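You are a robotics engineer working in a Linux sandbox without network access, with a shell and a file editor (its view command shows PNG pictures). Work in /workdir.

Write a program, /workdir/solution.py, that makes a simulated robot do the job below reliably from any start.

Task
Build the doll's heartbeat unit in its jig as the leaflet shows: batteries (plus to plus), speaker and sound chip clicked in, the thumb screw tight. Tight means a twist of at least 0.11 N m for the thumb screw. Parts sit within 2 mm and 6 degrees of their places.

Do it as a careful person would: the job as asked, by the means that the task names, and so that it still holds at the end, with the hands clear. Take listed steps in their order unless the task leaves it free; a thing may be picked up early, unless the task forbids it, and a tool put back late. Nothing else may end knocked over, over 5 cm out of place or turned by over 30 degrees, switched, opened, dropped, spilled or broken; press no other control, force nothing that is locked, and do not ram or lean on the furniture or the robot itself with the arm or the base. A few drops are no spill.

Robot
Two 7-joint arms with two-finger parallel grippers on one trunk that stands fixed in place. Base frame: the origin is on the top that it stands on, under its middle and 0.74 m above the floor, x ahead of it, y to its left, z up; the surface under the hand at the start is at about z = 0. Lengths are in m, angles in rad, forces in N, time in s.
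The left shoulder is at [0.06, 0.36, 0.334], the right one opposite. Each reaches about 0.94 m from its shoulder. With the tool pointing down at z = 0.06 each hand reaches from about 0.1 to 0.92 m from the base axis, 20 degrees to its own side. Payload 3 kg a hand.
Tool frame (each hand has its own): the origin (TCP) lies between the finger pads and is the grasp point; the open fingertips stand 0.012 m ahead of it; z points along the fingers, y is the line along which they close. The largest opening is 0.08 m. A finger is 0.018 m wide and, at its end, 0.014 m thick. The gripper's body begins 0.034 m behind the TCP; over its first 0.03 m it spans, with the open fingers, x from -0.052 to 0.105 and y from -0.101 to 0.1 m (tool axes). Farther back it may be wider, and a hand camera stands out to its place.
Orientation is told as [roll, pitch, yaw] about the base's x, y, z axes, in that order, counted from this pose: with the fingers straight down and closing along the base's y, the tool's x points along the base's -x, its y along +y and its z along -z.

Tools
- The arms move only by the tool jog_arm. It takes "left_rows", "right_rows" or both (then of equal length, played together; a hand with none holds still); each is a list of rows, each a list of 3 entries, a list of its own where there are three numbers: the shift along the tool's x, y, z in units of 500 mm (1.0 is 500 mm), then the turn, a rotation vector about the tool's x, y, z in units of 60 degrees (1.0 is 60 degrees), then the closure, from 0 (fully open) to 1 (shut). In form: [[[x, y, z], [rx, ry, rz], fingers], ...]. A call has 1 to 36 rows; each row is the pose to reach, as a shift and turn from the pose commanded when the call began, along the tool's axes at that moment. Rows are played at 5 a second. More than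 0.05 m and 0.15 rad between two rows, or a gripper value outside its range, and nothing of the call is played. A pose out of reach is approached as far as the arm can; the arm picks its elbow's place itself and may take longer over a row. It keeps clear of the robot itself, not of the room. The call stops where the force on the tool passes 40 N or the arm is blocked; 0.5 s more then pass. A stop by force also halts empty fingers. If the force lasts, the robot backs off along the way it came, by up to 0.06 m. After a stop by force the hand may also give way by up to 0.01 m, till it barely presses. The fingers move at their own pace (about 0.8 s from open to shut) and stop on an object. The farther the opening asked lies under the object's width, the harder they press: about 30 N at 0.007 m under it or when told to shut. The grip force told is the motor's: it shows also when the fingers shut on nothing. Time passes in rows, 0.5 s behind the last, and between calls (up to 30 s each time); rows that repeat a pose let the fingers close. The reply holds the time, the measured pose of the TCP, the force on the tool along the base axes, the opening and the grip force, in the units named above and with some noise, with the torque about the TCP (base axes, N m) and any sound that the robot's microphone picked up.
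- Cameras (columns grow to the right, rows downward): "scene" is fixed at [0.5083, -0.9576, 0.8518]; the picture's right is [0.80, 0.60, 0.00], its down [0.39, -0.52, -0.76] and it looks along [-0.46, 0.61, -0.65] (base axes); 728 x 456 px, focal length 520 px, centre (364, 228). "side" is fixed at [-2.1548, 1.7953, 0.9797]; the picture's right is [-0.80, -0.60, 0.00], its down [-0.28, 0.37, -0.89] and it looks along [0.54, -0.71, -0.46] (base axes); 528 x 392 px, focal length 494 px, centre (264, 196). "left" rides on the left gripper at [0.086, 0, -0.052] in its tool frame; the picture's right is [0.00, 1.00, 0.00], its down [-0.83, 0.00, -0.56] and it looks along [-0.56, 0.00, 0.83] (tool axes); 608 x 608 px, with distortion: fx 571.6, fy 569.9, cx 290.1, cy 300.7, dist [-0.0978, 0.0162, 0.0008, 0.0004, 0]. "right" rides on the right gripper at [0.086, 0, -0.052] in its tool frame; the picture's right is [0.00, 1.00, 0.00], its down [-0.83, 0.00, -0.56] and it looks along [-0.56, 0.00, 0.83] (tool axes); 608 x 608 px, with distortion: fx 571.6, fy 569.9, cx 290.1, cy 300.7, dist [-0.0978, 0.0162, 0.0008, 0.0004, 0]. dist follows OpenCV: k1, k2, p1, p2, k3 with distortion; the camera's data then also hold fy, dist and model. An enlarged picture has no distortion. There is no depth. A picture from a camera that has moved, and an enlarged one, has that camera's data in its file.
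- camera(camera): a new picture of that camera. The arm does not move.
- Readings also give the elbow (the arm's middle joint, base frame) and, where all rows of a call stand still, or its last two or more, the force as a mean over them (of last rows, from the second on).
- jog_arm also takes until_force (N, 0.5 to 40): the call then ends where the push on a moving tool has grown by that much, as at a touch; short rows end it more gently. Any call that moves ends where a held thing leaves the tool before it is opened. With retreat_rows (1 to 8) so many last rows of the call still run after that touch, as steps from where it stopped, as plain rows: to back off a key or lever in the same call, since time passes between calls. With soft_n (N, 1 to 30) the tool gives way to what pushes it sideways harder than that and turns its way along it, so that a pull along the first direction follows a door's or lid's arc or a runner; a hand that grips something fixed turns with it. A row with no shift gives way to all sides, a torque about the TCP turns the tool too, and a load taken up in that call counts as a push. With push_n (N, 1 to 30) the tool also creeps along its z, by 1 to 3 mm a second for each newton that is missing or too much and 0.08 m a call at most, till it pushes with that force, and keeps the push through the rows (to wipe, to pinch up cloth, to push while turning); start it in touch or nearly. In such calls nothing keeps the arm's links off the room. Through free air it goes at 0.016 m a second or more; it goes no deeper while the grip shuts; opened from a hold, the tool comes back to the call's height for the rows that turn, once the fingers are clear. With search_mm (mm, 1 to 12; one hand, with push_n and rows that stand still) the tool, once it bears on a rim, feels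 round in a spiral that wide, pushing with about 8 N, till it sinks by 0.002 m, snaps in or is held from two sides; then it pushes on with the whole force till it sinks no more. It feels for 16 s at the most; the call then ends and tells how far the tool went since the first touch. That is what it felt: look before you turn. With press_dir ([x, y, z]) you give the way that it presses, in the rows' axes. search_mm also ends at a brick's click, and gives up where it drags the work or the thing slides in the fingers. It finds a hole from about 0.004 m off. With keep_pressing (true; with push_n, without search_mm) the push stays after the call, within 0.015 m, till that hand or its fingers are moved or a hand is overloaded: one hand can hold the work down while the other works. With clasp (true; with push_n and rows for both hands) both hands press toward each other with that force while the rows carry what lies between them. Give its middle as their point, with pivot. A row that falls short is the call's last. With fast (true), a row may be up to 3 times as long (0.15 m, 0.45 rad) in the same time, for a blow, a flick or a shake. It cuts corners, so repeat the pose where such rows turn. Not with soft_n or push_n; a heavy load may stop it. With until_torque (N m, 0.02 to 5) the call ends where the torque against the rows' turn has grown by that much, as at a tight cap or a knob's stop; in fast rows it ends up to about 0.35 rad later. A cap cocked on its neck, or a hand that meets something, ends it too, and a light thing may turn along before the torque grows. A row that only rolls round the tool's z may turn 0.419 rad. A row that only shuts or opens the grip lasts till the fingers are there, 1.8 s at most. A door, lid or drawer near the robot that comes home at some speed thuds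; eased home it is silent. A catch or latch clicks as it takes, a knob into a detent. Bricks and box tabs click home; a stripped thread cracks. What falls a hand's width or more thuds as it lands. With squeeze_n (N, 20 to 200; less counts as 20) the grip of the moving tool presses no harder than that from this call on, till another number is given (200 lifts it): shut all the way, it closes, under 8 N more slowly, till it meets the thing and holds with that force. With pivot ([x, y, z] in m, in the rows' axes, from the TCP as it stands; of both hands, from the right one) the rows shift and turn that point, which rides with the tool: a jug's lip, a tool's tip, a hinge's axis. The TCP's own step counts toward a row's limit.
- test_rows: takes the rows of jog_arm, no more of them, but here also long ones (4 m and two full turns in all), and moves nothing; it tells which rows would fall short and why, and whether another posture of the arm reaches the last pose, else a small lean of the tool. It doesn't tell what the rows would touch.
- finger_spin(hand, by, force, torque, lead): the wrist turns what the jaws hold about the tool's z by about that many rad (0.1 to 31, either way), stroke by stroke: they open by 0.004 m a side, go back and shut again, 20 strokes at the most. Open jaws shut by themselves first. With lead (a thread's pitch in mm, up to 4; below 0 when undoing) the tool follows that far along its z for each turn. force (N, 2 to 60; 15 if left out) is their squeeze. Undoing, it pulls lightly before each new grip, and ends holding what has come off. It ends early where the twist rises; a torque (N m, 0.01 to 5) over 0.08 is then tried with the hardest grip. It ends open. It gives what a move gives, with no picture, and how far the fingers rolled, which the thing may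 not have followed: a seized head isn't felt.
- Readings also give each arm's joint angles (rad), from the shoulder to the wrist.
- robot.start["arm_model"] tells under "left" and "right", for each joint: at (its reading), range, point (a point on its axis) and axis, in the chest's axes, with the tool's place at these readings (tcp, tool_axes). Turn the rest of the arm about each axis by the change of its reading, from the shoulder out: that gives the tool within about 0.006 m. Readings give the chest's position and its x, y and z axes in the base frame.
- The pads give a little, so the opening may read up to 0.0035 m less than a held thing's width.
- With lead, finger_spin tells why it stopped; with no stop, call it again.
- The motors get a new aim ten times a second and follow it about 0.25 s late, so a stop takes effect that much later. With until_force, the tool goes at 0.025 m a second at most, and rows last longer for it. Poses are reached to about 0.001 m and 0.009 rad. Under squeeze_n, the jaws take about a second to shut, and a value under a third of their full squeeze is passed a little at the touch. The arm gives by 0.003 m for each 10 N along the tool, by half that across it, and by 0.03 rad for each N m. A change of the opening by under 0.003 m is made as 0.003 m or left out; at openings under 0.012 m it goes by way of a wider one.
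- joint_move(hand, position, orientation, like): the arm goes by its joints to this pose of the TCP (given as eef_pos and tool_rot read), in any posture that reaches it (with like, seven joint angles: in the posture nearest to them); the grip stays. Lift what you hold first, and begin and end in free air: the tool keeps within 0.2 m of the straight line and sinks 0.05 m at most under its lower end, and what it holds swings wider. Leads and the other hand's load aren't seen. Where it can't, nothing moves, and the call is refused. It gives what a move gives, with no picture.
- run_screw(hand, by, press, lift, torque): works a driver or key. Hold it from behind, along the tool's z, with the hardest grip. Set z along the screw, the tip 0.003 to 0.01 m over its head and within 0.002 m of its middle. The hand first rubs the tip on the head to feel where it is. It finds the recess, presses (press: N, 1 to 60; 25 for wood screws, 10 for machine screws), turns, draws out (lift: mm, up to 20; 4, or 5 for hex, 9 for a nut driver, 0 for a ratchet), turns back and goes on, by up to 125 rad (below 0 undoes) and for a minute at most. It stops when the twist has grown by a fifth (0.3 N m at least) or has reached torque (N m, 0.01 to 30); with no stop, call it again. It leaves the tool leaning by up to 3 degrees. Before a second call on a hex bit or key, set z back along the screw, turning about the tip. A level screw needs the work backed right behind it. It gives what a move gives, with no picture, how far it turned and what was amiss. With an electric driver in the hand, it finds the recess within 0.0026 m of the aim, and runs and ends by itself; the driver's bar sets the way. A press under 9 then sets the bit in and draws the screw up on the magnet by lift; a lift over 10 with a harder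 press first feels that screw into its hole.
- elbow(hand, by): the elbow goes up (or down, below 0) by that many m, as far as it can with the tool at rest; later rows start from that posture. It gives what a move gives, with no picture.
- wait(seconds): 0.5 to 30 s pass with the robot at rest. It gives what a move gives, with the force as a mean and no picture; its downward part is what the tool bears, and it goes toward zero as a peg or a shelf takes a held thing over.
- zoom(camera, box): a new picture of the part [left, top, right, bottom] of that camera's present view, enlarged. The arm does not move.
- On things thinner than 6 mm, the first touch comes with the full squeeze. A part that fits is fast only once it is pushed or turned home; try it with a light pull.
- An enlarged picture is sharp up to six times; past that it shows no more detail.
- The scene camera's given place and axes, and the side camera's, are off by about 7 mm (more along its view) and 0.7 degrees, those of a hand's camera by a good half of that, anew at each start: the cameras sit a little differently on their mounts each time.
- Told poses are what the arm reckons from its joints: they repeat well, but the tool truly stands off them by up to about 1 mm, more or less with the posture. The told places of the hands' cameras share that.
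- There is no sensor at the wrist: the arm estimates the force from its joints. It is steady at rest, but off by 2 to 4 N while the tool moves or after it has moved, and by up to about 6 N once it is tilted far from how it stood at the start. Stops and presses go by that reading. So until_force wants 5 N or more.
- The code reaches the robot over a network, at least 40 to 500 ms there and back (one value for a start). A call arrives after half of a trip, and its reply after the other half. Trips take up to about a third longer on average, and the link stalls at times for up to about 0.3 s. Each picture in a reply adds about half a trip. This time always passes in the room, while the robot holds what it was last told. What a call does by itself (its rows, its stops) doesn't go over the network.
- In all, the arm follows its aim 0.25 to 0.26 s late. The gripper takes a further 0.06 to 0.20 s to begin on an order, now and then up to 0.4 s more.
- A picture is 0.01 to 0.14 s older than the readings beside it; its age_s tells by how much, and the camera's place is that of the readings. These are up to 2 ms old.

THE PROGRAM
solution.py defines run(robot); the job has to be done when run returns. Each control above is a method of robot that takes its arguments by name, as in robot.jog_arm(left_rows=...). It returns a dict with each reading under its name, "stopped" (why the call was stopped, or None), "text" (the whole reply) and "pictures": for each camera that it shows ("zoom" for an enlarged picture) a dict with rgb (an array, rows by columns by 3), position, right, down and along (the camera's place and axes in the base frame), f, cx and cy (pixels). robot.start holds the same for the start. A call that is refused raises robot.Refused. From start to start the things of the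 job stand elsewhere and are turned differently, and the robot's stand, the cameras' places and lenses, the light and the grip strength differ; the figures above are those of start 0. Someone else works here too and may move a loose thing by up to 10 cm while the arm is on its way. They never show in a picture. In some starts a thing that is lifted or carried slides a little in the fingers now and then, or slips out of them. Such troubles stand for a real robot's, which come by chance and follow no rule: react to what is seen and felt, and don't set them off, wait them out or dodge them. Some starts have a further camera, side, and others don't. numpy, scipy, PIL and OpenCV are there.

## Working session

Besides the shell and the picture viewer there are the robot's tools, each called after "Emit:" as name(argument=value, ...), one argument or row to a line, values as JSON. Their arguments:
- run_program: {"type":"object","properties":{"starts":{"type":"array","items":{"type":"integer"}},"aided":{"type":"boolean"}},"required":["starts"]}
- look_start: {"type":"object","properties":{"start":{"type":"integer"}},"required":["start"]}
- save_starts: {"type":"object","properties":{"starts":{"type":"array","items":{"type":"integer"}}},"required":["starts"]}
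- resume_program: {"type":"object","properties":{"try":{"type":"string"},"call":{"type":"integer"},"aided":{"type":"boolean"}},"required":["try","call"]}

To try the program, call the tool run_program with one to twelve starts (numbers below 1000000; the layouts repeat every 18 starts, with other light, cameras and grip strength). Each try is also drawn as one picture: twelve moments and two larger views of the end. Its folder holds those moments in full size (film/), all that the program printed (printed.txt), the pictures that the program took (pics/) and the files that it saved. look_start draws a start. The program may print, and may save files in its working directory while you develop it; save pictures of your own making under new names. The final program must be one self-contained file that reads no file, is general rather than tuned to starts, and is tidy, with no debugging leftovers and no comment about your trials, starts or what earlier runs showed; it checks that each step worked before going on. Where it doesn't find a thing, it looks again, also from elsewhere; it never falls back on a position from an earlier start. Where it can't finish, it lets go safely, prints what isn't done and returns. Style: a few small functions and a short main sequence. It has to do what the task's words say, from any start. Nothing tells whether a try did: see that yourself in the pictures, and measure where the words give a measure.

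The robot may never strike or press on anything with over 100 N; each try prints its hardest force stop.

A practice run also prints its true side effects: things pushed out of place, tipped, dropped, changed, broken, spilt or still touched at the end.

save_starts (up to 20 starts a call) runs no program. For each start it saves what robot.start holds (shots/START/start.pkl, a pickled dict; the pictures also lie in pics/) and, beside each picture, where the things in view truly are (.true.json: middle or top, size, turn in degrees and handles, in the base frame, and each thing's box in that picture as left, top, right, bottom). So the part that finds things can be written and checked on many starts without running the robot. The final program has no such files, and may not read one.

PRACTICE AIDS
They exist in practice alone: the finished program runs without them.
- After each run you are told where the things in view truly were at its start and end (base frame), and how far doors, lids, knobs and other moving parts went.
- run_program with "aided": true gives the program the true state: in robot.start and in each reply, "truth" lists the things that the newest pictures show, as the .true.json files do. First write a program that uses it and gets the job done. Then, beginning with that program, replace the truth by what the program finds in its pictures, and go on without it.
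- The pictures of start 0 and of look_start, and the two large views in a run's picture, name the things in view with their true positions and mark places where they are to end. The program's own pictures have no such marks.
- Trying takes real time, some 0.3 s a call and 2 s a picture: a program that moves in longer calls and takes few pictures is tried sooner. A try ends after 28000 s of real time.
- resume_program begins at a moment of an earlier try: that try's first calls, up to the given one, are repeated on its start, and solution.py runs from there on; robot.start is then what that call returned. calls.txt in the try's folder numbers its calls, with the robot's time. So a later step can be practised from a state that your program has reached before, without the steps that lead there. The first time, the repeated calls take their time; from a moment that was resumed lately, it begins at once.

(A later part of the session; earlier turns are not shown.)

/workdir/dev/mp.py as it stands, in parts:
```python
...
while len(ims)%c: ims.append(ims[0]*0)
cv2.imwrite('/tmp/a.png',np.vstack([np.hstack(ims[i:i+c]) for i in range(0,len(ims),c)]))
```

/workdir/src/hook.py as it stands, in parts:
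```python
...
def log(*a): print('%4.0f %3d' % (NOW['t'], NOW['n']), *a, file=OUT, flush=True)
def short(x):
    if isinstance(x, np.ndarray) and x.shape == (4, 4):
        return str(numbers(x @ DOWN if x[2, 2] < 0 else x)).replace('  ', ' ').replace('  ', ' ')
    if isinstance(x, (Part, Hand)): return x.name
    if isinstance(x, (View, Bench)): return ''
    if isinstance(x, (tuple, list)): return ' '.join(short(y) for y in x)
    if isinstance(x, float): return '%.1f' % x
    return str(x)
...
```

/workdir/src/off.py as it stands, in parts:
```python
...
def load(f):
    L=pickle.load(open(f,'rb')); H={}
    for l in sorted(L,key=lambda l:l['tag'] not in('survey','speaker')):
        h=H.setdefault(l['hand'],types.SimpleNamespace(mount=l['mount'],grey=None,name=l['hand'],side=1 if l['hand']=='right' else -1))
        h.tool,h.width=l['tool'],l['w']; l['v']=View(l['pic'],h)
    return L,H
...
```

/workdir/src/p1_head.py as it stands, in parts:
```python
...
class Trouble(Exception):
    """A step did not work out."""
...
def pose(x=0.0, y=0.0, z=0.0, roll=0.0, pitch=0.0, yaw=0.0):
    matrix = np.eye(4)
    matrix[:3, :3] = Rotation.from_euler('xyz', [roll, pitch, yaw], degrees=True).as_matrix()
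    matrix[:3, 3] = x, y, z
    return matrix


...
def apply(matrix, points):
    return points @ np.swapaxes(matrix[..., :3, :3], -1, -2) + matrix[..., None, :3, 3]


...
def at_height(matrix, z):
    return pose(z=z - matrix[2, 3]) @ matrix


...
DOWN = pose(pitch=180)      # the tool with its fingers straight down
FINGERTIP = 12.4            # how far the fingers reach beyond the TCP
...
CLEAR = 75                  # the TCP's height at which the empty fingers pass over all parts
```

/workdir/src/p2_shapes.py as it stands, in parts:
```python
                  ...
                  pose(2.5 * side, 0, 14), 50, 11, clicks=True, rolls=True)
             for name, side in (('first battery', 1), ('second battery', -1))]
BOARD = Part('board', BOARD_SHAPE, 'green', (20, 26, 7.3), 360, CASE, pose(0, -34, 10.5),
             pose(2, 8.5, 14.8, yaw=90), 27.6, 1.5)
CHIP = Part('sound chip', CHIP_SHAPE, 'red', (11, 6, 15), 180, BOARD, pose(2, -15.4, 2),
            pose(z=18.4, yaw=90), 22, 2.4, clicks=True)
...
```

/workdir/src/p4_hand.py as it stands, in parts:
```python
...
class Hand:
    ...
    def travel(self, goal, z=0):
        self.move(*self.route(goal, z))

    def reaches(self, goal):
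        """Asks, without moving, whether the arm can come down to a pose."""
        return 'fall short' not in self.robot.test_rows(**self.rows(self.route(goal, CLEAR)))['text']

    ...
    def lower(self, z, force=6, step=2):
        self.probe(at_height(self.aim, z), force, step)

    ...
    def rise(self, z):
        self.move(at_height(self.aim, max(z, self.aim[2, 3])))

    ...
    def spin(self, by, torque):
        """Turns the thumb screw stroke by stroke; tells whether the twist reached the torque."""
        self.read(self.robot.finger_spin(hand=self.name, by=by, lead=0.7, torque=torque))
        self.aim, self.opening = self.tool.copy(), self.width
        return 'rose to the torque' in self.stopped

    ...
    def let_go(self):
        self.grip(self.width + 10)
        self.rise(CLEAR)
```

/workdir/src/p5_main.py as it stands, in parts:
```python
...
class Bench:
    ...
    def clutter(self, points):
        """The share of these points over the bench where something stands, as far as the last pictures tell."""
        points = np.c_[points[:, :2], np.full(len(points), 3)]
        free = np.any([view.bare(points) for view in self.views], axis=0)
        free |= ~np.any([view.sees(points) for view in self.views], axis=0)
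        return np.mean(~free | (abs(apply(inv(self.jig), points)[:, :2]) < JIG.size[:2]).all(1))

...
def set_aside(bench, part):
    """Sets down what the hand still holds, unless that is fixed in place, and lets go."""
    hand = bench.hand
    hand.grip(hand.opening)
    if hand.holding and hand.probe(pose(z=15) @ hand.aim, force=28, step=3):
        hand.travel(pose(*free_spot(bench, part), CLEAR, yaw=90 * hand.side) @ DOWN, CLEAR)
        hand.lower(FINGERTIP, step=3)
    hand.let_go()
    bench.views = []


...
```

```bash
cd /workdir && egrep -v "SWING|ELBOW|spot " runs/045_start207/out.txt | sed 's/\] \[-1\.[45].*/]/' | cut -c1-190 | head -70
```

```text
 525  11    SHORT ['right hand out of reach, approached as far as the arm can: row 1']
 529  14    SHORT ['right hand out of reach, approached as far as the arm can: row 1']
 532  17    SHORT ['right hand out of reach, approached as far as the arm can: row 1']
 537  21 find_leaflet [ 476.1 -335.9 0.  0.  0.  0.9]
 554  22 move off [-0.5  0.9 -1.4]
 558  27    SHORT ['right hand out of reach, approached as far as the arm can: row 1']
 568  35 find_leaflet [ 476.3 -336.1 0.  0.  0.  1.1]
 568  35 find jig [ 353. -209.7 2.9 0.  0. -2.7] 
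 581  36 move off [-1.6  0.7 -1.8]
 597  46 calibrate right False [ 351.7 -210.4 -0.6 0.  0. -1.4]
 627  60 calibrate left False [ 350.3 -210.6 -0.  0.  0.  1. ]
 627  60 find_leaflet [ 473.9 -335.7 0.  0.  0.  1.2]
 627  60 find speaker [ 129.5 -223.7 -1.3 0.  0.  0. ] 
 627  60 choose ---- speaker [ 129.5 -223.7 -1.3 0.  0. -30. ] [ 0. 0. 16. 0. -0. -90.]
 641  64 TROUBLE in measure the board is not where it should be (339 -245 19-26 y0 t0)
 662  76    SHORT ['right hand out of reach, approached as far as the arm can: row 1']
 666  79    SHORT ['right hand out of reach, approached as far as the arm can: row 1']
 673  85 find_leaflet [ 473.6 -336.  0.  0.  0.  1.1]
 673  85 find speaker [ 130. -224.1 1.4 0.  0.  0. ] (131 -224 0-14 y26 t0)
 696  86 move off [-0.6  0.  -1.4]
 708  90 choose ---- speaker [ 130. -224.1 1.4 0.  0. -30. ] [ 0. 0. 16. 0. -0. -90.]
 711  91    SHORT ["left hand out of reach, approached as far as the arm can: row 13 (row 13: the arm would meet the robot's body; short by 0.017 m and 0.052 rad)"] [1.194, 0.469, 0.236, 2.0
 712  92    SHORT ["left hand out of reach, approached as far as the arm can: row 1 (row 1: the arm would meet the robot's body; short by 0.018 m and 0.052 rad)"] [1.192, 0.469, 0.236, 2.089
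 712  92 TROUBLE in move the left arm did not get through
 712  93    TEST every row is in reach
 720  95 probe 1.5 (6, 3) at [ 130.2 -224.3 15.  0. -19.8 -119.8] touch e[ 0.2 -0.3]
 721  96 snatch left w 20.7 [ 130.2 -224.3 15.  0. -19.8 -119.8]
 723  98 probe -0.4 () at [ 129.8 -224.1 29.6 0. -19.8 -119.8]  e[-0.2 -0.1]
 733 100 probe 4.8 (6, 3) at [259.4 -50.7 17.2 -0.1 -0.2 -90.1] touch e[-0.3 -0.7]
 754 111    SHORT ['right hand out of reach, approached as far as the arm can: row 1']
 758 114    SHORT ['right hand out of reach, approached as far as the arm can: row 1']
 761 117    SHORT ['right hand out of reach, approached as far as the arm can: row 1']
 766 121 find_leaflet [ 474. -335.7 0.  0.  0.  0.9]
 766 121 find speaker [259.3 -44.3 0.5 0. 0. 0. ] 
 791 123 choose ---- speaker [259.3 -44.3 0.5 0. 0. 0. ] [ 0. 0. 16. 0. -0. 90.]
 795 124 move off [-0.5  1.7  0.2]
 802 129 tell_lie speaker [260.4 -44.4 0.2 -0.6 -0.4 0. ] L 0.95 0.96 0.95 (261 -44 0-14 y53 t0)
 802 129 choose ---- speaker [260.4 -44.4 0.2 -0.6 -0.4 0. ] [ 0. 0. 16. 0. -0. 90.]
 814 133 TROUBLE in measure the board is not where it should be (339 -245 19-26 y0 t0)
 821 138    SHORT ['right hand out of reach, approached as far as the arm can: row 1']
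 827 143    SHORT ['right hand out of reach, approached as far as the arm can: row 1']
 831 146    SHORT ['right hand out of reach, approached as far as the arm can: row 1']
 838 152 find_leaflet [ 474.6 -336.3 0.  0.  0.  0.9]
 838 152 find speaker [259.4 -44.4 -1.6 0. 0. 0. ] 
 864 153 move off [-1.2  0.2  1.4]
 864 154 choose ---- speaker [259.4 -44.4 -1.6 0. 0. 0. ] [ 0. 0. 16. 0. -0. 90.]
 876 160 tell_lie speaker [260.5 -44.4 0.5 -1. -0.6 -0.1] L 0.96 0.96 0.95 (261 -44 0-14 y53 t0)
 876 160 choose ---- speaker [260.5 -44.4 0.5 -1. -0.6 -0.1] [ 0. 0. 16. 0. -0. 90.]
 887 164 TROUBLE in measure the board is not where it should be (339 -245 19-26 y0 t0)
 895 169    SHORT ['right hand out of reach, approached as far as the arm can: row 1']
 900 174    SHORT ['right hand out of reach, approached as far as the arm can: row 1']
 904 177    SHORT ['right hand out of reach, approached as far as the arm can: row 1']
 907 180    SHORT ['right hand out of reach, approached as far as the arm can: row 1']
 912 184 find_leaflet [ 473.8 -335.4 0.  0.  0.  1. ]
 912 184 find speaker [258.8 -44.7 -0.5 0. 0. 0. ] 
 938 186 choose ---- speaker [258.8 -44.7 -0.5 0. 0. 0. ] [ 0. 0. 16. 0. -0. 90.]
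 941 187 move off [-1.6  0.  -0.6]
 949 192 tell_lie speaker [260.5 -44.4 -0. -0.7 -0.9 0. ] L 0.95 0.96 0.95 (261 -44 0-14 y53 t0)
 949 192 choose ---- speaker [260.5 -44.4 -0. -0.7 -0.9 0. ] [ 0. 0. 16. 0. -0. 90.]
 961 196 TROUBLE in measure the board is not where it should be (339 -245 19-26 y0 t0)
 969 201    SHORT ['right hand out of reach, approached as far as the arm can: row 1']
 974 206    SHORT ['right hand out of reach, approached as far as the arm can: row 1']
 978 209    SHORT ['right hand out of reach, approached as far as the arm can: row 1']
 985 215 find_leaflet [ 473.8 -335.7 0.  0.  0.  1. ]
 985 215 find speaker [259.6 -44.6 -0.7 0. 0. 0. ] 
1012 217 choose ---- speaker [259.6 -44.6 -0.7 0. 0. 0. ] [ 0. 0. 16. 0. -0. 90.]
1016 218 move off [-0.3  1.5  0.3]
1024 223 tell_lie speaker [260.6 -44.1 0.4 -0. -1.1 -0. ] L 0.96 0.95 0.95 (261 -44 0-14 y53 t0)
1024 223 choose ---- speaker [260.6 -44.1 0.4 -0. -1.1 -0. ] [ 0. 0. 16. 0. -0. 90.]
1035 227 TROUBLE in measure the board is not where it should be (339 -245 19-26 y0 t0)
```

```bash
cd /workdir/src && cat > near.py <<'E'

# ---- dev: sets parts down next to a base or the mast to practise the rescue
import random
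RNG = random.Random()
NEAR = dict.fromkeys(['speaker', RNG.choice(['sound chip', 'thumb screw', 'second battery'])], 1)
_put, _build_in = put, build_in
def build_in(bench, part):
    NOW['bench'] = bench
    return _build_in(bench, part)
def put(hand, part, held, seat):
    if NEAR.get(part.name) and hand.aim[2, 3] < 60:
        NEAR[part.name] = 0
        hand.rise(CLEAR)
        for k in range(150):
            if RNG.random() < .7: centre, a, r = hand.shoulder * [1, -1], -hand.side * RNG.uniform(10, 80), RNG.uniform(140, 172)
            else: centre, a, r = [0, 0], RNG.uniform(-70, 70), RNG.uniform(80, 105)
            tool = pose(*centre, yaw=a) @ pose(r, 0, 16, pitch=20) @ pose(yaw=180 + RNG.uniform(-25, 25)) @ DOWN
            pts = apply(tool, np.array([(x, y, 0) for x in (-10, 20, 60, 100, 120) for y in (-30, 0, 30)]))
            if NOW['bench'].clutter(pts) < .1 and hand.reaches(tool):
                hand.travel(at_height(tool, CLEAR), CLEAR); hand.lower(FINGERTIP + 1, step=3); log('DROPPED', part.name, hand.name, '%.0f' % r, short(hand.aim)); hand.let_go()
                raise Trouble('dropped')
    return _put(hand, part, held, seat)
E
./build hook.py near.py
```

```text
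1236 ../solution.py
```

Emit:
run_program(
  starts=[200,202,203,205,207,209],
  aided=true,
)

```text
start 200: the program ran to its end; ended at 1345 s after 492 calls; force stops 0; side effects: none; picture: runs/046_start200/film.png
truly, at the start (base frame, m): heartbeat case middle [0.331, 0.182, 0.014], turned -68.0 degrees; circuit board middle [0.34, -0.22, 0.018], turned -90.0 degrees; heartbeat lid middle [0.108, 0.061, 0.014], turned -97.0 degrees; battery middle [0.318, -0.305, 0.013], turned -90.0 degrees; battery middle [0.362, -0.305, 0.013], turned -90.0 degrees; speaker middle [0.148, -0.112, 0.007], turned -87.0 degrees; sound chip middle [0.2, -0.004, 0.019], turned -90.0 degrees; thumb screw middle [0.2, -0.037, 0.015], turned -90.0 degrees; leaflet middle [0.559, -0.009, 0.133], turned -87.0 degrees; hollow doll leg middle [0.309, 0.312, 0.016], turned -90.0 degrees
truly, at the end (base frame, m): heartbeat case middle [0.29, -0.06, 0.022], turned -90.0 degrees; circuit board middle [0.29, -0.094, 0.022], turned -89.0 degrees; heartbeat lid middle [0.29, -0.061, 0.026], turned -90.0 degrees; battery middle [0.302, -0.027, 0.019], turned -89.0 degrees; battery middle [0.277, -0.027, 0.019], turned -90.0 degrees; speaker middle [0.292, -0.085, 0.028], turned -78.0 degrees; thumb screw middle [0.29, -0.06, 0.042], turned -93.0 degrees; leaflet middle [0.559, -0.009, 0.133], turned -87.0 degrees

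start 202: the program ran to its end; ended at 1576 s after 521 calls; force stops 0; side effects: none; picture: runs/046_start202/film.png
truly, at the start (base frame, m): heartbeat case middle [0.361, 0.168, 0.014], turned -86.0 degrees; circuit board middle [0.353, -0.222, 0.018], turned -94.0 degrees; heartbeat lid middle [0.183, 0.101, 0.014], turned -84.0 degrees; battery middle [0.318, -0.305, 0.013], turned -90.0 degrees; battery middle [0.362, -0.305, 0.013], turned -90.0 degrees; speaker middle [0.183, -0.112, 0.007], turned -111.0 degrees; sound chip middle [0.2, -0.004, 0.019], turned -90.0 degrees; thumb screw middle [0.2, -0.037, 0.015], turned -90.0 degrees; leaflet middle [0.555, 0.013, 0.133], turned -97.0 degrees; hollow doll leg middle [0.309, 0.312, 0.016], turned -90.0 degrees
truly, at the end (base frame, m): heartbeat case middle [0.29, -0.06, 0.022], turned -90.0 degrees; circuit board middle [0.29, -0.094, 0.022], turned -89.0 degrees; heartbeat lid middle [0.29, -0.06, 0.026], turned -90.0 degrees; battery middle [0.302, -0.026, 0.019], turned -90.0 degrees; battery middle [0.277, -0.027, 0.019], turned -89.0 degrees; speaker middle [0.292, -0.085, 0.028], turned -99.0 degrees; thumb screw middle [0.29, -0.06, 0.042], turned -107.0 degrees; leaflet middle [0.555, 0.013, 0.133], turned -97.0 degrees

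start 203: the program ran to its end; ended at 1186 s after 505 calls; force stops 0; side effects: none; picture: runs/046_start203/film.png
truly, at the start (base frame, m): heartbeat case middle [0.368, 0.128, 0.014], turned -96.0 degrees; circuit board middle [0.34, -0.22, 0.018], turned -90.0 degrees; heartbeat lid middle [0.217, 0.145, 0.014], turned -92.0 degrees; battery middle [0.318, -0.305, 0.013], turned -90.0 degrees; battery middle [0.362, -0.305, 0.013], turned -90.0 degrees; speaker middle [0.178, -0.097, 0.007], turned -99.0 degrees; sound chip middle [0.2, -0.004, 0.019], turned -90.0 degrees; thumb screw middle [0.2, -0.037, 0.015], turned -90.0 degrees; leaflet middle [0.554, -0.022, 0.133], turned -85.0 degrees; hollow doll leg middle [0.309, 0.312, 0.016], turned -90.0 degrees
truly, at the end (base frame, m): heartbeat case middle [0.29, -0.06, 0.022], turned -90.0 degrees; circuit board middle [0.29, -0.095, 0.022], turned -89.0 degrees; heartbeat lid middle [0.29, -0.061, 0.026], turned -89.0 degrees; battery middle [0.302, -0.027, 0.019], turned -90.0 degrees; battery middle [0.277, -0.027, 0.019], turned -90.0 degrees; speaker middle [0.292, -0.085, 0.028], turned -77.0 degrees; thumb screw middle [0.29, -0.06, 0.042], turned -107.0 degrees; leaflet middle [0.554, -0.022, 0.133], turned -85.0 degrees

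start 205: the program ran to its end; ended at 1023 s after 431 calls; force stops 1, the hardest at 40 N; side effects: none; picture: runs/046_start205/film.png
truly, at the start (base frame, m): heartbeat case middle [0.342, 0.142, 0.014], turned -90.0 degrees; circuit board middle [0.342, -0.223, 0.018], turned -92.0 degrees; heartbeat lid middle [0.213, 0.128, 0.014], turned -66.0 degrees; battery middle [0.318, -0.305, 0.013], turned -90.0 degrees; battery middle [0.362, -0.305, 0.013], turned -90.0 degrees; speaker middle [0.215, -0.083, 0.007], turned -85.0 degrees; sound chip middle [0.2, -0.004, 0.019], turned -90.0 degrees; thumb screw middle [0.2, -0.037, 0.015], turned -90.0 degrees; leaflet middle [0.551, -0.046, 0.133], turned -87.0 degrees; hollow doll leg middle [0.309, 0.312, 0.016], turned -90.0 degrees; hollow doll head middle [0.31, 0.395, 0.031], turned -90.0 degrees
truly, at the end (base frame, m): heartbeat case middle [0.29, -0.06, 0.022], turned -90.0 degrees; circuit board middle [0.291, -0.094, 0.022], turned -89.0 degrees; heartbeat lid middle [0.29, -0.06, 0.026], turned -90.0 degrees; battery middle [0.302, -0.027, 0.019], turned -90.0 degrees; battery middle [0.277, -0.027, 0.019], turned -89.0 degrees; speaker middle [0.292, -0.084, 0.028], turned -90.0 degrees; thumb screw middle [0.29, -0.06, 0.042], turned -110.0 degrees; leaflet middle [0.551, -0.046, 0.133], turned -87.0 degrees

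start 207: the program ran to its end; ended at 1508 s after 835 calls; force stops 0; side effects: none; picture: runs/046_start207/film.png
truly, at the start (base frame, m): heartbeat case middle [0.477, -0.01, 0.014], turned -65.0 degrees; circuit board middle [0.395, -0.372, 0.018], turned -89.0 degrees; heartbeat lid middle [0.143, -0.114, 0.014], turned -128.0 degrees; battery middle [0.368, -0.455, 0.013], turned -90.0 degrees; battery middle [0.412, -0.455, 0.013], turned -90.0 degrees; leaflet middle [0.569, -0.333, 0.133], turned -89.0 degrees; hollow doll leg middle [0.359, 0.162, 0.016], turned -90.0 degrees; hollow doll head middle [0.36, 0.245, 0.031], turned -90.0 degrees
truly, at the end (base frame, m): 
Stopped, as the speaker would not go in. Not built in: speaker, lid, thumb screw

start 209: the program ran to its end; ended at 1099 s after 441 calls; force stops 0; side effects: none; picture: runs/046_start209/film.png
truly, at the start (base frame, m): heartbeat case middle [0.374, 0.129, 0.014], turned -75.0 degrees; circuit board middle [0.343, -0.217, 0.018], turned -88.0 degrees; heartbeat lid middle [0.176, 0.109, 0.014], turned -116.0 degrees; battery middle [0.318, -0.305, 0.013], turned -90.0 degrees; battery middle [0.362, -0.305, 0.013], turned -90.0 degrees; speaker middle [0.241, -0.184, 0.007], turned -70.0 degrees; sound chip middle [0.2, -0.004, 0.019], turned -90.0 degrees; thumb screw middle [0.2, -0.037, 0.015], turned -90.0 degrees; leaflet middle [0.563, 0.025, 0.133], turned -93.0 degrees; hollow doll leg middle [0.309, 0.312, 0.016], turned -90.0 degrees
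truly, at the end (base frame, m): heartbeat case middle [0.29, -0.06, 0.022], turned -90.0 degrees; circuit board middle [0.291, -0.094, 0.022], turned -89.0 degrees; heartbeat lid middle [0.29, -0.06, 0.026], turned -90.0 degrees; battery middle [0.302, -0.026, 0.019], turned -89.0 degrees; thumb screw middle [0.29, -0.06, 0.042], turned -94.0 degrees; leaflet middle [0.563, 0.025, 0.133], turned -93.0 degrees
```

```bash
cd /workdir; for s in 200 202 203 205 209; do echo == $s; egrep "DROPPED|snatch|STOP|REFUSED|TROUBLE" runs/046_start$s/out.txt | sed 's/; the commanded.*//; s/TROUBLE in //; s/  */ /g' | cut -c1-140 | head -14; done
```

```text
== 200
 192 80 check_home the case is not home (295 -57 12-40 y-8 t0)
 524 222 DROPPED sound chip left 141 [ 125.1 -234.7 18.7 -6.8 -18.9 -97.3]
 607 253 move the left arm did not get through
 617 257 snatch left w 22.7 [ 125.5 -223.1 14.5 0. -20.1 -119.8]
 627 260 STOP jog_arm stopped in row 31 (left hand): the held thing left the tool
 627 260 move the left arm did not get through
 855 353 DROPPED speaker left 158 [ 172.8 -249.9 17.9 2.4 -19.8 -142.6]
 948 383 move the left arm did not get through
 958 387 snatch left w 20.3 [ 170.9 -254.6 14.5 0.1 -19.9 -140.3]
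== 202
 385 148 DROPPED sound chip left 151 [ 195.8 -295.4 18.2 -5.9 -19.2 -137.3]
 474 180 move the left arm did not get through
 485 184 snatch left w 22.2 [ 204.3 -286.2 14.6 0.1 -20.1 -151.8]
 789 270 put the sound chip does not go into its seat (291 -113 25-40 y1 t4)
 902 313 measure the sound chip is not where it should be (319 48 0-15 y1 t0)
1087 385 DROPPED speaker left 152 [ 142.7 -232.3 18.1 -1.8 -19.9 -117.6]
1177 415 move the left arm did not get through
1188 419 snatch left w 20.3 [ 142.5 -234.5 14.5 -0.1 -19.7 -119.8]
== 203
 171 80 check_home the case is not home (294 -63 12-40 y-4 t0)
 366 178 DROPPED second battery left 155 [ 200.8 -294.7 19.3 -7.7 -18.6 -131.9]
 432 214 move the left arm did not get through
 501 250 snatch left w 49.1 [ 202.6 -292.4 15. 0. -20. -134.9]
 501 250 fetch the second battery needs more room (303 -26 12-26 y0 t3) (202 -293 -2-16 y46 t31)
 754 367 DROPPED speaker left 153 [ 145.3 -233.2 19.3 -3.7 -19.7 -113. ]
 835 398 move the left arm did not get through
 845 402 snatch left w 20.7 [ 145.3 -237.1 15. -0.1 -19.8 -120.2]
== 205
 224 105 DROPPED second battery left 143 [ 103.3 -223.8 19.7 8.1 -18.4 -132.1]
 297 140 move the left arm did not get through
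 369 174 snatch left w 0.0 [ 115.8 -216.5 14.7 -0.1 -19.8 -130.3]
 369 174 fetch the second battery needs more room (303 -27 12-26 y0 t0) (222 -217 0-14 y148 t3)
 596 283 DROPPED speaker left 149 [ 140.9 -235.2 18.3 -8.4 -18.3 -97.6]
 670 314 move the left arm did not get through
 680 328 snatch left w 20.3 [ 134.5 -238.9 14.9 -0.1 -20.3 -150.2]
 695 332 STOP jog_arm stopped in row 21 (left hand): the force on the tool passed its limit at 40 N (the readings are from after the stop)
== 209
 389 184 DROPPED speaker left 147 [ 138.1 -235. 18.4 -8.2 -18.3 -97.2]
 465 215 move the left arm did not get through
 477 229 snatch left w 20.7 [ 135.6 -238.8 14.6 0.1 -19.8 -150.1]
 696 323 DROPPED thumb screw right 165 [125.8 208.8 19.3 -7.2 -18.6 135. ]
 816 368 snatch right w 18.7 [132.5 203.7 13.8 -0.1 -0.2 118.7]
 816 368 fetch the thumb screw needs more room (131 205 -2-22 y117 t90)
```

```bash
cd /workdir && sed -n '/DROPPED speaker/,$p' runs/046_start207/out.txt | egrep "DROPPED|snatch|STOP|REFUSED|TROUBLE|find speaker|tell_lie|meet|TEST" | sed 's/; the commanded.*//; s/TROUBLE in //; s/  */ /g; s/hand out of reach, approached as far as the arm can//' | awk '/TEST/{n++; if(n<3||/every/)print; next}{if(n>2)print "   (" n " tests)"; n=0; print}' | cut -c1-150 | head -50
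```

```text
 692 337 DROPPED speaker left 96 [ 57.7 76.1 13.4 4.7 -19.3 -141.1]
 701 345 move the left arm did not get through
 733 364 find speaker@90 [ 371.1 -250.6 15.8 0. 0. 86.4] (57 72 55-79 y-10 t20)
 783 375 tell_lie speaker@180 [ 375.4 -243.1 -0.8 0. 0. 0. ] L 0.48 0.66 0.40 
 783 376 TEST every row is in reach
 795 379 snatch left w 0.0 [ 375.2 -243.9 37.7 0.1 0.1 -104.9]
 795 379 fetch the speaker needs more room 
 828 400 find speaker@90 [ 300.4 -264.9 0.1 0. 0. -88.6] 
 876 411 tell_lie speaker [ 303.6 -267.6 11.2 -0.5 4. -0. ] L 0.46 0.33 0.50 
 911 432 find speaker [44.6 53.5 2.5 0. 0. 0. ] 
 941 435 SHORT ["right : row 15 (row 15: the arm would meet the robot's body; short by 0.018 m and 0.07 rad)"] [-1.506, -0.168, -0.023, 2.161, -0.007,
 942 436 SHORT ["right : row 1 (row 1: the arm would meet the robot's body; short by 0.024 m and 0.087 rad)"] [-1.504, -0.168, -0.023, 2.161, -0.007, 
 942 436 move the right arm did not get through
 942 437 TEST right hand would fall short: row 2, 3 (row 2: the arm would meet the robot's body; short b
 942 438 TEST right hand would fall short: row 2, 3 (row 2: the arm would meet the robot's body; short b
   (32 tests)
 947 469 SHORT ["right : row 2 (row 2: the arm would meet the robot's body; short by 0.007 m and 0.122 rad)"] [-1.504, -0.168, -0.023, 2.161, -0.007, 
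 948 470 SHORT ["right : row 1 (row 1: the arm would meet the robot's body; short by 0.008 m and 0.14 rad)"] [-1.504, -0.168, -0.023, 2.161, -0.007, 1
 948 470 move the right arm did not get through
 972 489 find speaker@90 [ 300.2 -155.2 -7. 0. 0. -89.8] 
1021 500 tell_lie speaker [ 301.3 -165.4 13.2 0.7 7.6 -0. ] L 0.50 0.58 0.38 
1056 522 find speaker@90 [ 374.4 -177.6 7.2 0. 0. 92.5] 
1104 533 tell_lie speaker [ 380. -179. 17. -7.8 -1. 0. ] L 0.41 0.31 0.48 
1140 554 find speaker@90 [ 376.7 -210.4 -3.3 0. 0. 81.4] 
1188 565 tell_lie speaker@180 [ 380.2 -200.9 3.1 0. 0. 0.2] L 0.36 0.63 0.28 
1223 586 find speaker [40.3 53.6 -4.3 0. 0. 0. ] 
1251 589 SHORT ["right : row 15 (row 15: the arm would meet the robot's body; short by 0.024 m and 0.087 rad)"] [-1.511, -0.168, -0.019, 2.159, -0.002
1252 590 SHORT ["right : row 1 (row 1: the arm would meet the robot's body; short by 0.026 m and 0.087 rad)"] [-1.511, -0.168, -0.019, 2.159, -0.002, 
1252 590 move the right arm did not get through
1252 591 TEST right hand would fall short: row 2, 3 (row 2: the arm would meet the robot's body; short b
1252 592 TEST right hand would fall short: row 2, 3 (row 2: the arm would meet the robot's body; short b
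   (38 tests)
1258 629 SHORT ["right : row 2 (row 2: the arm would meet the robot's body; short by 0.015 m and 0.122 rad)"] [-1.511, -0.168, -0.019, 2.159, -0.002, 
1259 630 SHORT ["right : row 1 (row 1: the arm would meet the robot's body; short by 0.015 m and 0.122 rad)"] [-1.511, -0.168, -0.019, 2.159, -0.002, 
1259 630 move the right arm did not get through
1282 648 find speaker [ 301.1 -217.6 -3.5 0. 0. 0. ] 
1324 659 tell_lie speaker@90 [ 299.5 -220.3 -0.3 0. 0. -90.2] L 0.31 0.44 0.40 
1360 681 find speaker [42.5 54.1 0.3 0. 0. 0. ] 
1383 684 SHORT ["right : row 15 (row 15: the arm would meet the robot's body; short by 0.023 m and 0.087 rad)"] [-1.494, -0.169, -0.033, 2.162, -0.009
1384 685 SHORT ["right : row 1 (row 1: the arm would meet the robot's body; short by 0.024 m and 0.087 rad)"] [-1.494, -0.169, -0.033, 2.162, -0.009, 
1384 685 move the right arm did not get through
1384 686 TEST right hand would fall short: row 2, 3 (row 2: the arm would meet the robot's body; short b
1384 687 TEST right hand would fall short: row 2, 3 (row 2: the arm would meet the robot's body; short b
   (32 tests)
1389 718 SHORT ["right : row 2 (row 2: the arm would meet the robot's body; short by 0.028 m and 0.035 rad)"] [-1.494, -0.169, -0.033, 2.162, -0.009, 
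1390 719 SHORT ["right : row 1 (row 1: the arm would meet the robot's body; short by 0.028 m and 0.035 rad)"] [-1.494, -0.169, -0.033, 2.162, -0.009, 
1390 719 move the right arm did not get through
1414 738 find speaker [39.4 53.5 -3.7 0. 0. 0. ] 
1440 741 SHORT ["right : row 15 (row 15: the arm would meet the robot's body; short by 0.026 m and 0.087 rad)"] [-1.494, -0.169, -0.035, 2.162, -0.009
1441 742 SHORT ["right : row 1 (row 1: the arm would meet the robot's body; short by 0.027 m and 0.105 rad)"] [-1.492, -0.169, -0.035, 2.162, -0.009, 
```

```bash
cd /workdir && awk '$2>=326 && $2<=345' runs/046_start205/out.txt | egrep -v "SWING|ELBOW|spot |out of reach" | cut -c1-330; awk '$1>=326 && $1<=340' runs/046_start205/calls.txt | tr '\n' ';'; grep -n "find lid\|spot lid\|find_leaflet" runs/046_start205/out.txt | tail -3 | cut -c1-150; python - <<'E'
import pickle,numpy as np
D=[d for d in pickle.load(open('/workdir/runs/046_start205/dump.pkl','rb')) if 'n' in d]
for lo,hi in ((295,312),(340,356)):
    seen={}
    for d in D:
        if lo<=d['n']<=hi:
            for t in d['truth'] or []: seen[t['name']+str(round(t['centre'][1],1))]=(np.round(np.array(t['centre'])*1e3).tolist(),round(t['yaw']))
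    print(lo,seen)
E
```

```text
 679 327 probe 1.1 (6, 3) at [ 134.2 -238.9 14.9 -0.1 -20.3 -150.2]  e[-0.8 -0.3]
 680 328 snatch left w 20.3 [ 134.5 -238.9 14.9 -0.1 -20.3 -150.2]
 682 330 probe -0.3 () at [ 134.9 -238.5 28.1 -0.1 -20.3 -150.2]  e[-0.1  0.1]
 690 331 move off [ 1.3 -0.8 -0.3]
 695 332    STOP jog_arm stopped in row 21 (left hand): the force on the tool passed its limit at 40 N (the readings are from after the stop); the commanded pose is now the me
 695 332 probe 4.4 (6, 3) at [341.2 99.5 16.8 -0.3 -0.1 -90.3] touch e[0. 0.]
326 673.8 s jog_arm;327 678.6 s jog_arm;328 679.6 s jog_arm;329 680.4 s jog_arm;330 682.0 s jog_arm;331 689.9 s jog_arm;332 694.7 s jog_arm;333 695.7 s jog_arm;334 696.9 s jog_arm;335 700.3 s jog_arm;336 702.8 s joint_move;337 706.1 s joint_move;338 710.0 s joint_move;339 712.2 s joint_move;340 713.0 s jog_arm;256: 728 352 find_leaflet [456.8 -51.9 0. 0. 0. 2.7]
278: 809 383 spot lid 0.93 [213.1 128.1   2. ]
279: 809 383 find lid [213.1 128.1 2. 0. 0. 24.4] (213 128 0-28 y24 t0)
295 {'heartbeat case-0.1': ([290.0, -60.0, 22.0], -90), 'circuit board-0.1': ([290.0, -95.0, 22.0], -91), 'heartbeat lid0.1': ([213.0, 128.0, 14.0], -66), 'battery-0.0': ([278.0, -27.0, 19.0], -90), 'speaker-0.2': ([136.0, -238.0, 7.0], -159), 'sound chip-0.1': ([292.0, -110.0, 28.0], -90), 'thumb screw-0.0': ([200.0, -37.0, 15.0], -90), 'leaflet-0.0': ([551.0, -46.0, 133.0], -87), 'hollow doll leg0.3': ([309.0, 312.0, 16.0], -90), 'hollow doll head0.4': ([310.0, 395.0, 31.0], -90)}
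340 {'heartbeat case-0.1': ([290.0, -60.0, 22.0], -90), 'circuit board-0.1': ([290.0, -95.0, 22.0], -91), 'heartbeat lid0.1': ([213.0, 128.0, 14.0], -66), 'battery-0.0': ([278.0, -27.0, 19.0], -90), 'speaker0.1': ([339.0, 105.0, 7.0], -90), 'sound chip-0.1': ([292.0, -110.0, 28.0], -90), 'thumb screw-0.0': ([200.0, -37.0, 15.0], -90), 'leaflet-0.0': ([551.0, -46.0, 133.0], -87), 'hollow doll leg0.3': ([309.0, 312.0, 16.0], -90), 'hollow doll head0.4': ([310.0, 395.0, 31.0], -90)}
```

```bash
cd /workdir && grep -n "hand.lower(FINGERTIP, step=3)" src/p5_main.py && sed -i 's/hand.lower(FINGERTIP, step=3)/hand.lower(FINGERTIP)/' src/p5_main.py && src/build; ls pics dev | head -60 | tr '\n' ' '; ls runs/00[1-4]*/pics/*zoom*.png 2>/dev/null | head -20; ls runs/00[1-4]*/*.png | head -20
```

```text
246:        hand.lower(FINGERTIP, step=3)
1121 ../solution.py
dev: cal3.pkl ex1.py ex10.py ex11.py ex2.py ex3.py ex4.py ex5.py ex6.py ex7.py ex8.py ex9.py final_v1.py fitlib.py g1.py g10.py g2.py g3.py g4.py g5.py g6.py g7.py g8.py g9.py k2.py kin.py lib0.py lib1.py lib2.py models.py mont.py moved.py mp.py o pl.pkl pr.pkl r s x1.pkl  pics: runs/002_start3/pics/001_zoom.png
runs/002_start3/pics/002_zoom.png
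runs/002_start3/pics/003_zoom.png
runs/002_start3/pics/004_zoom.png
runs/002_start3/pics/005_zoom.png
runs/002_start3/pics/006_zoom.png
runs/004_start3/pics/022_zoom.png
runs/004_start3/pics/023_zoom.png
runs/004_start3/pics/048_zoom.png
runs/004_start3/pics/062_zoom.png
runs/004_start3/pics/065_zoom.png
runs/002_start3/film.png
runs/004_start3/film.png
```

```bash
cd /workdir && python - <<'E'
import cv2,glob,numpy as np
fs=sorted(glob.glob('runs/002_start3/pics/*zoom.png')+glob.glob('runs/004_start3/pics/*zoom.png'))
ims=[]
for f in fs:
    im=cv2.imread(f); s=300/max(im.shape[:2]); im=cv2.resize(im,None,fx=s,fy=s,interpolation=cv2.INTER_AREA); c=np.zeros((300,300,3),np.uint8); c[:im.shape[0],:im.shape[1]]=im
    cv2.putText(c,f[5:8]+'/'+f[-12:-9],(4,16),0,.5,(0,255,255),1); ims.append(c)
while len(ims)%4: ims.append(ims[0]*0)
cv2.imwrite('/tmp/a.png',np.vstack([np.hstack(ims[i:i+4]) for i in range(0,len(ims),4)]))
E
```

```text
(no output)
```

View /tmp/a.png

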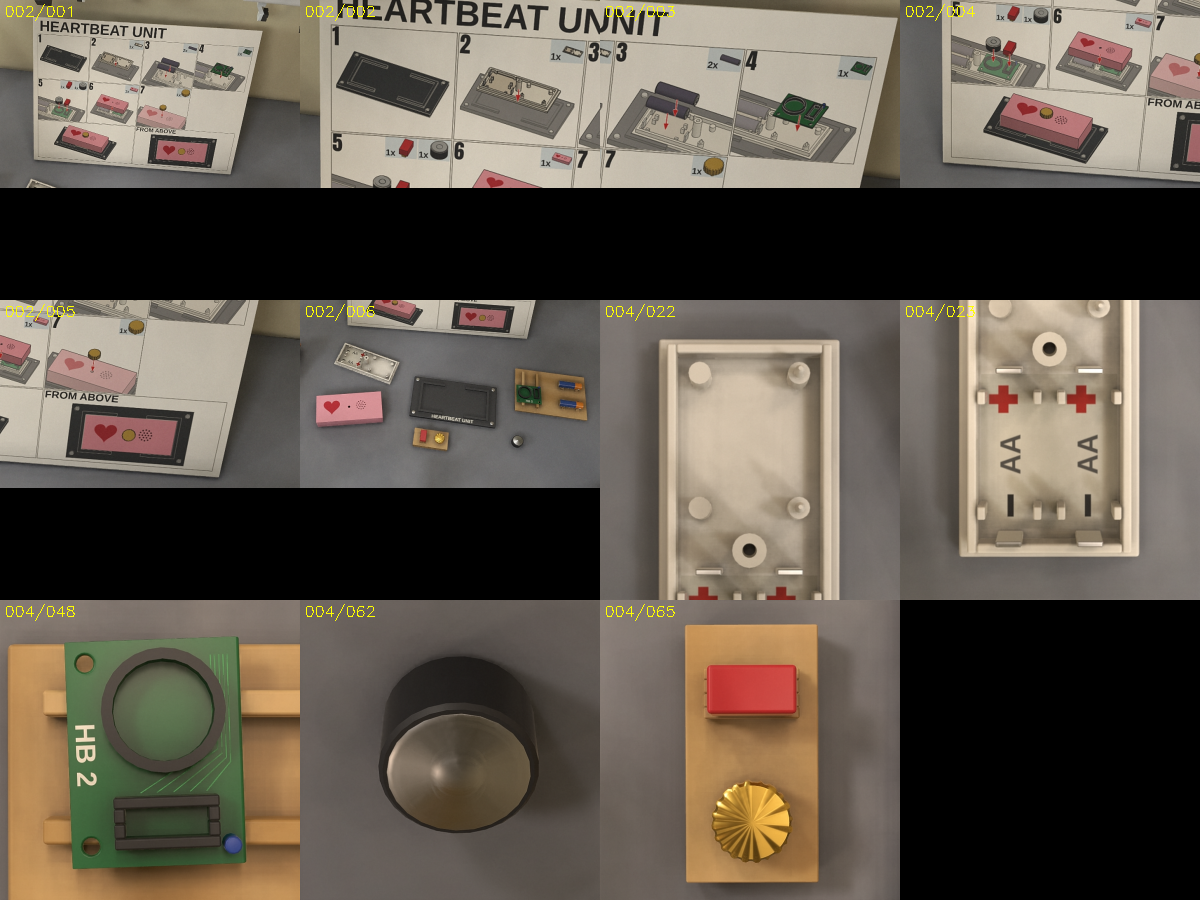

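```bash
cd /workdir && cp solution.py dev/final_v2.py && grep -c "truth\|DEV\|pickle" solution.py; awk 'length>120' solution.py | wc -l; python -m pyflakes solution.py 2>&1 | head; diff dev/final_v1.py solution.py | grep -c '^[<>]'
```

```text
0
0
python3.13: No module named pyflakes
56
```

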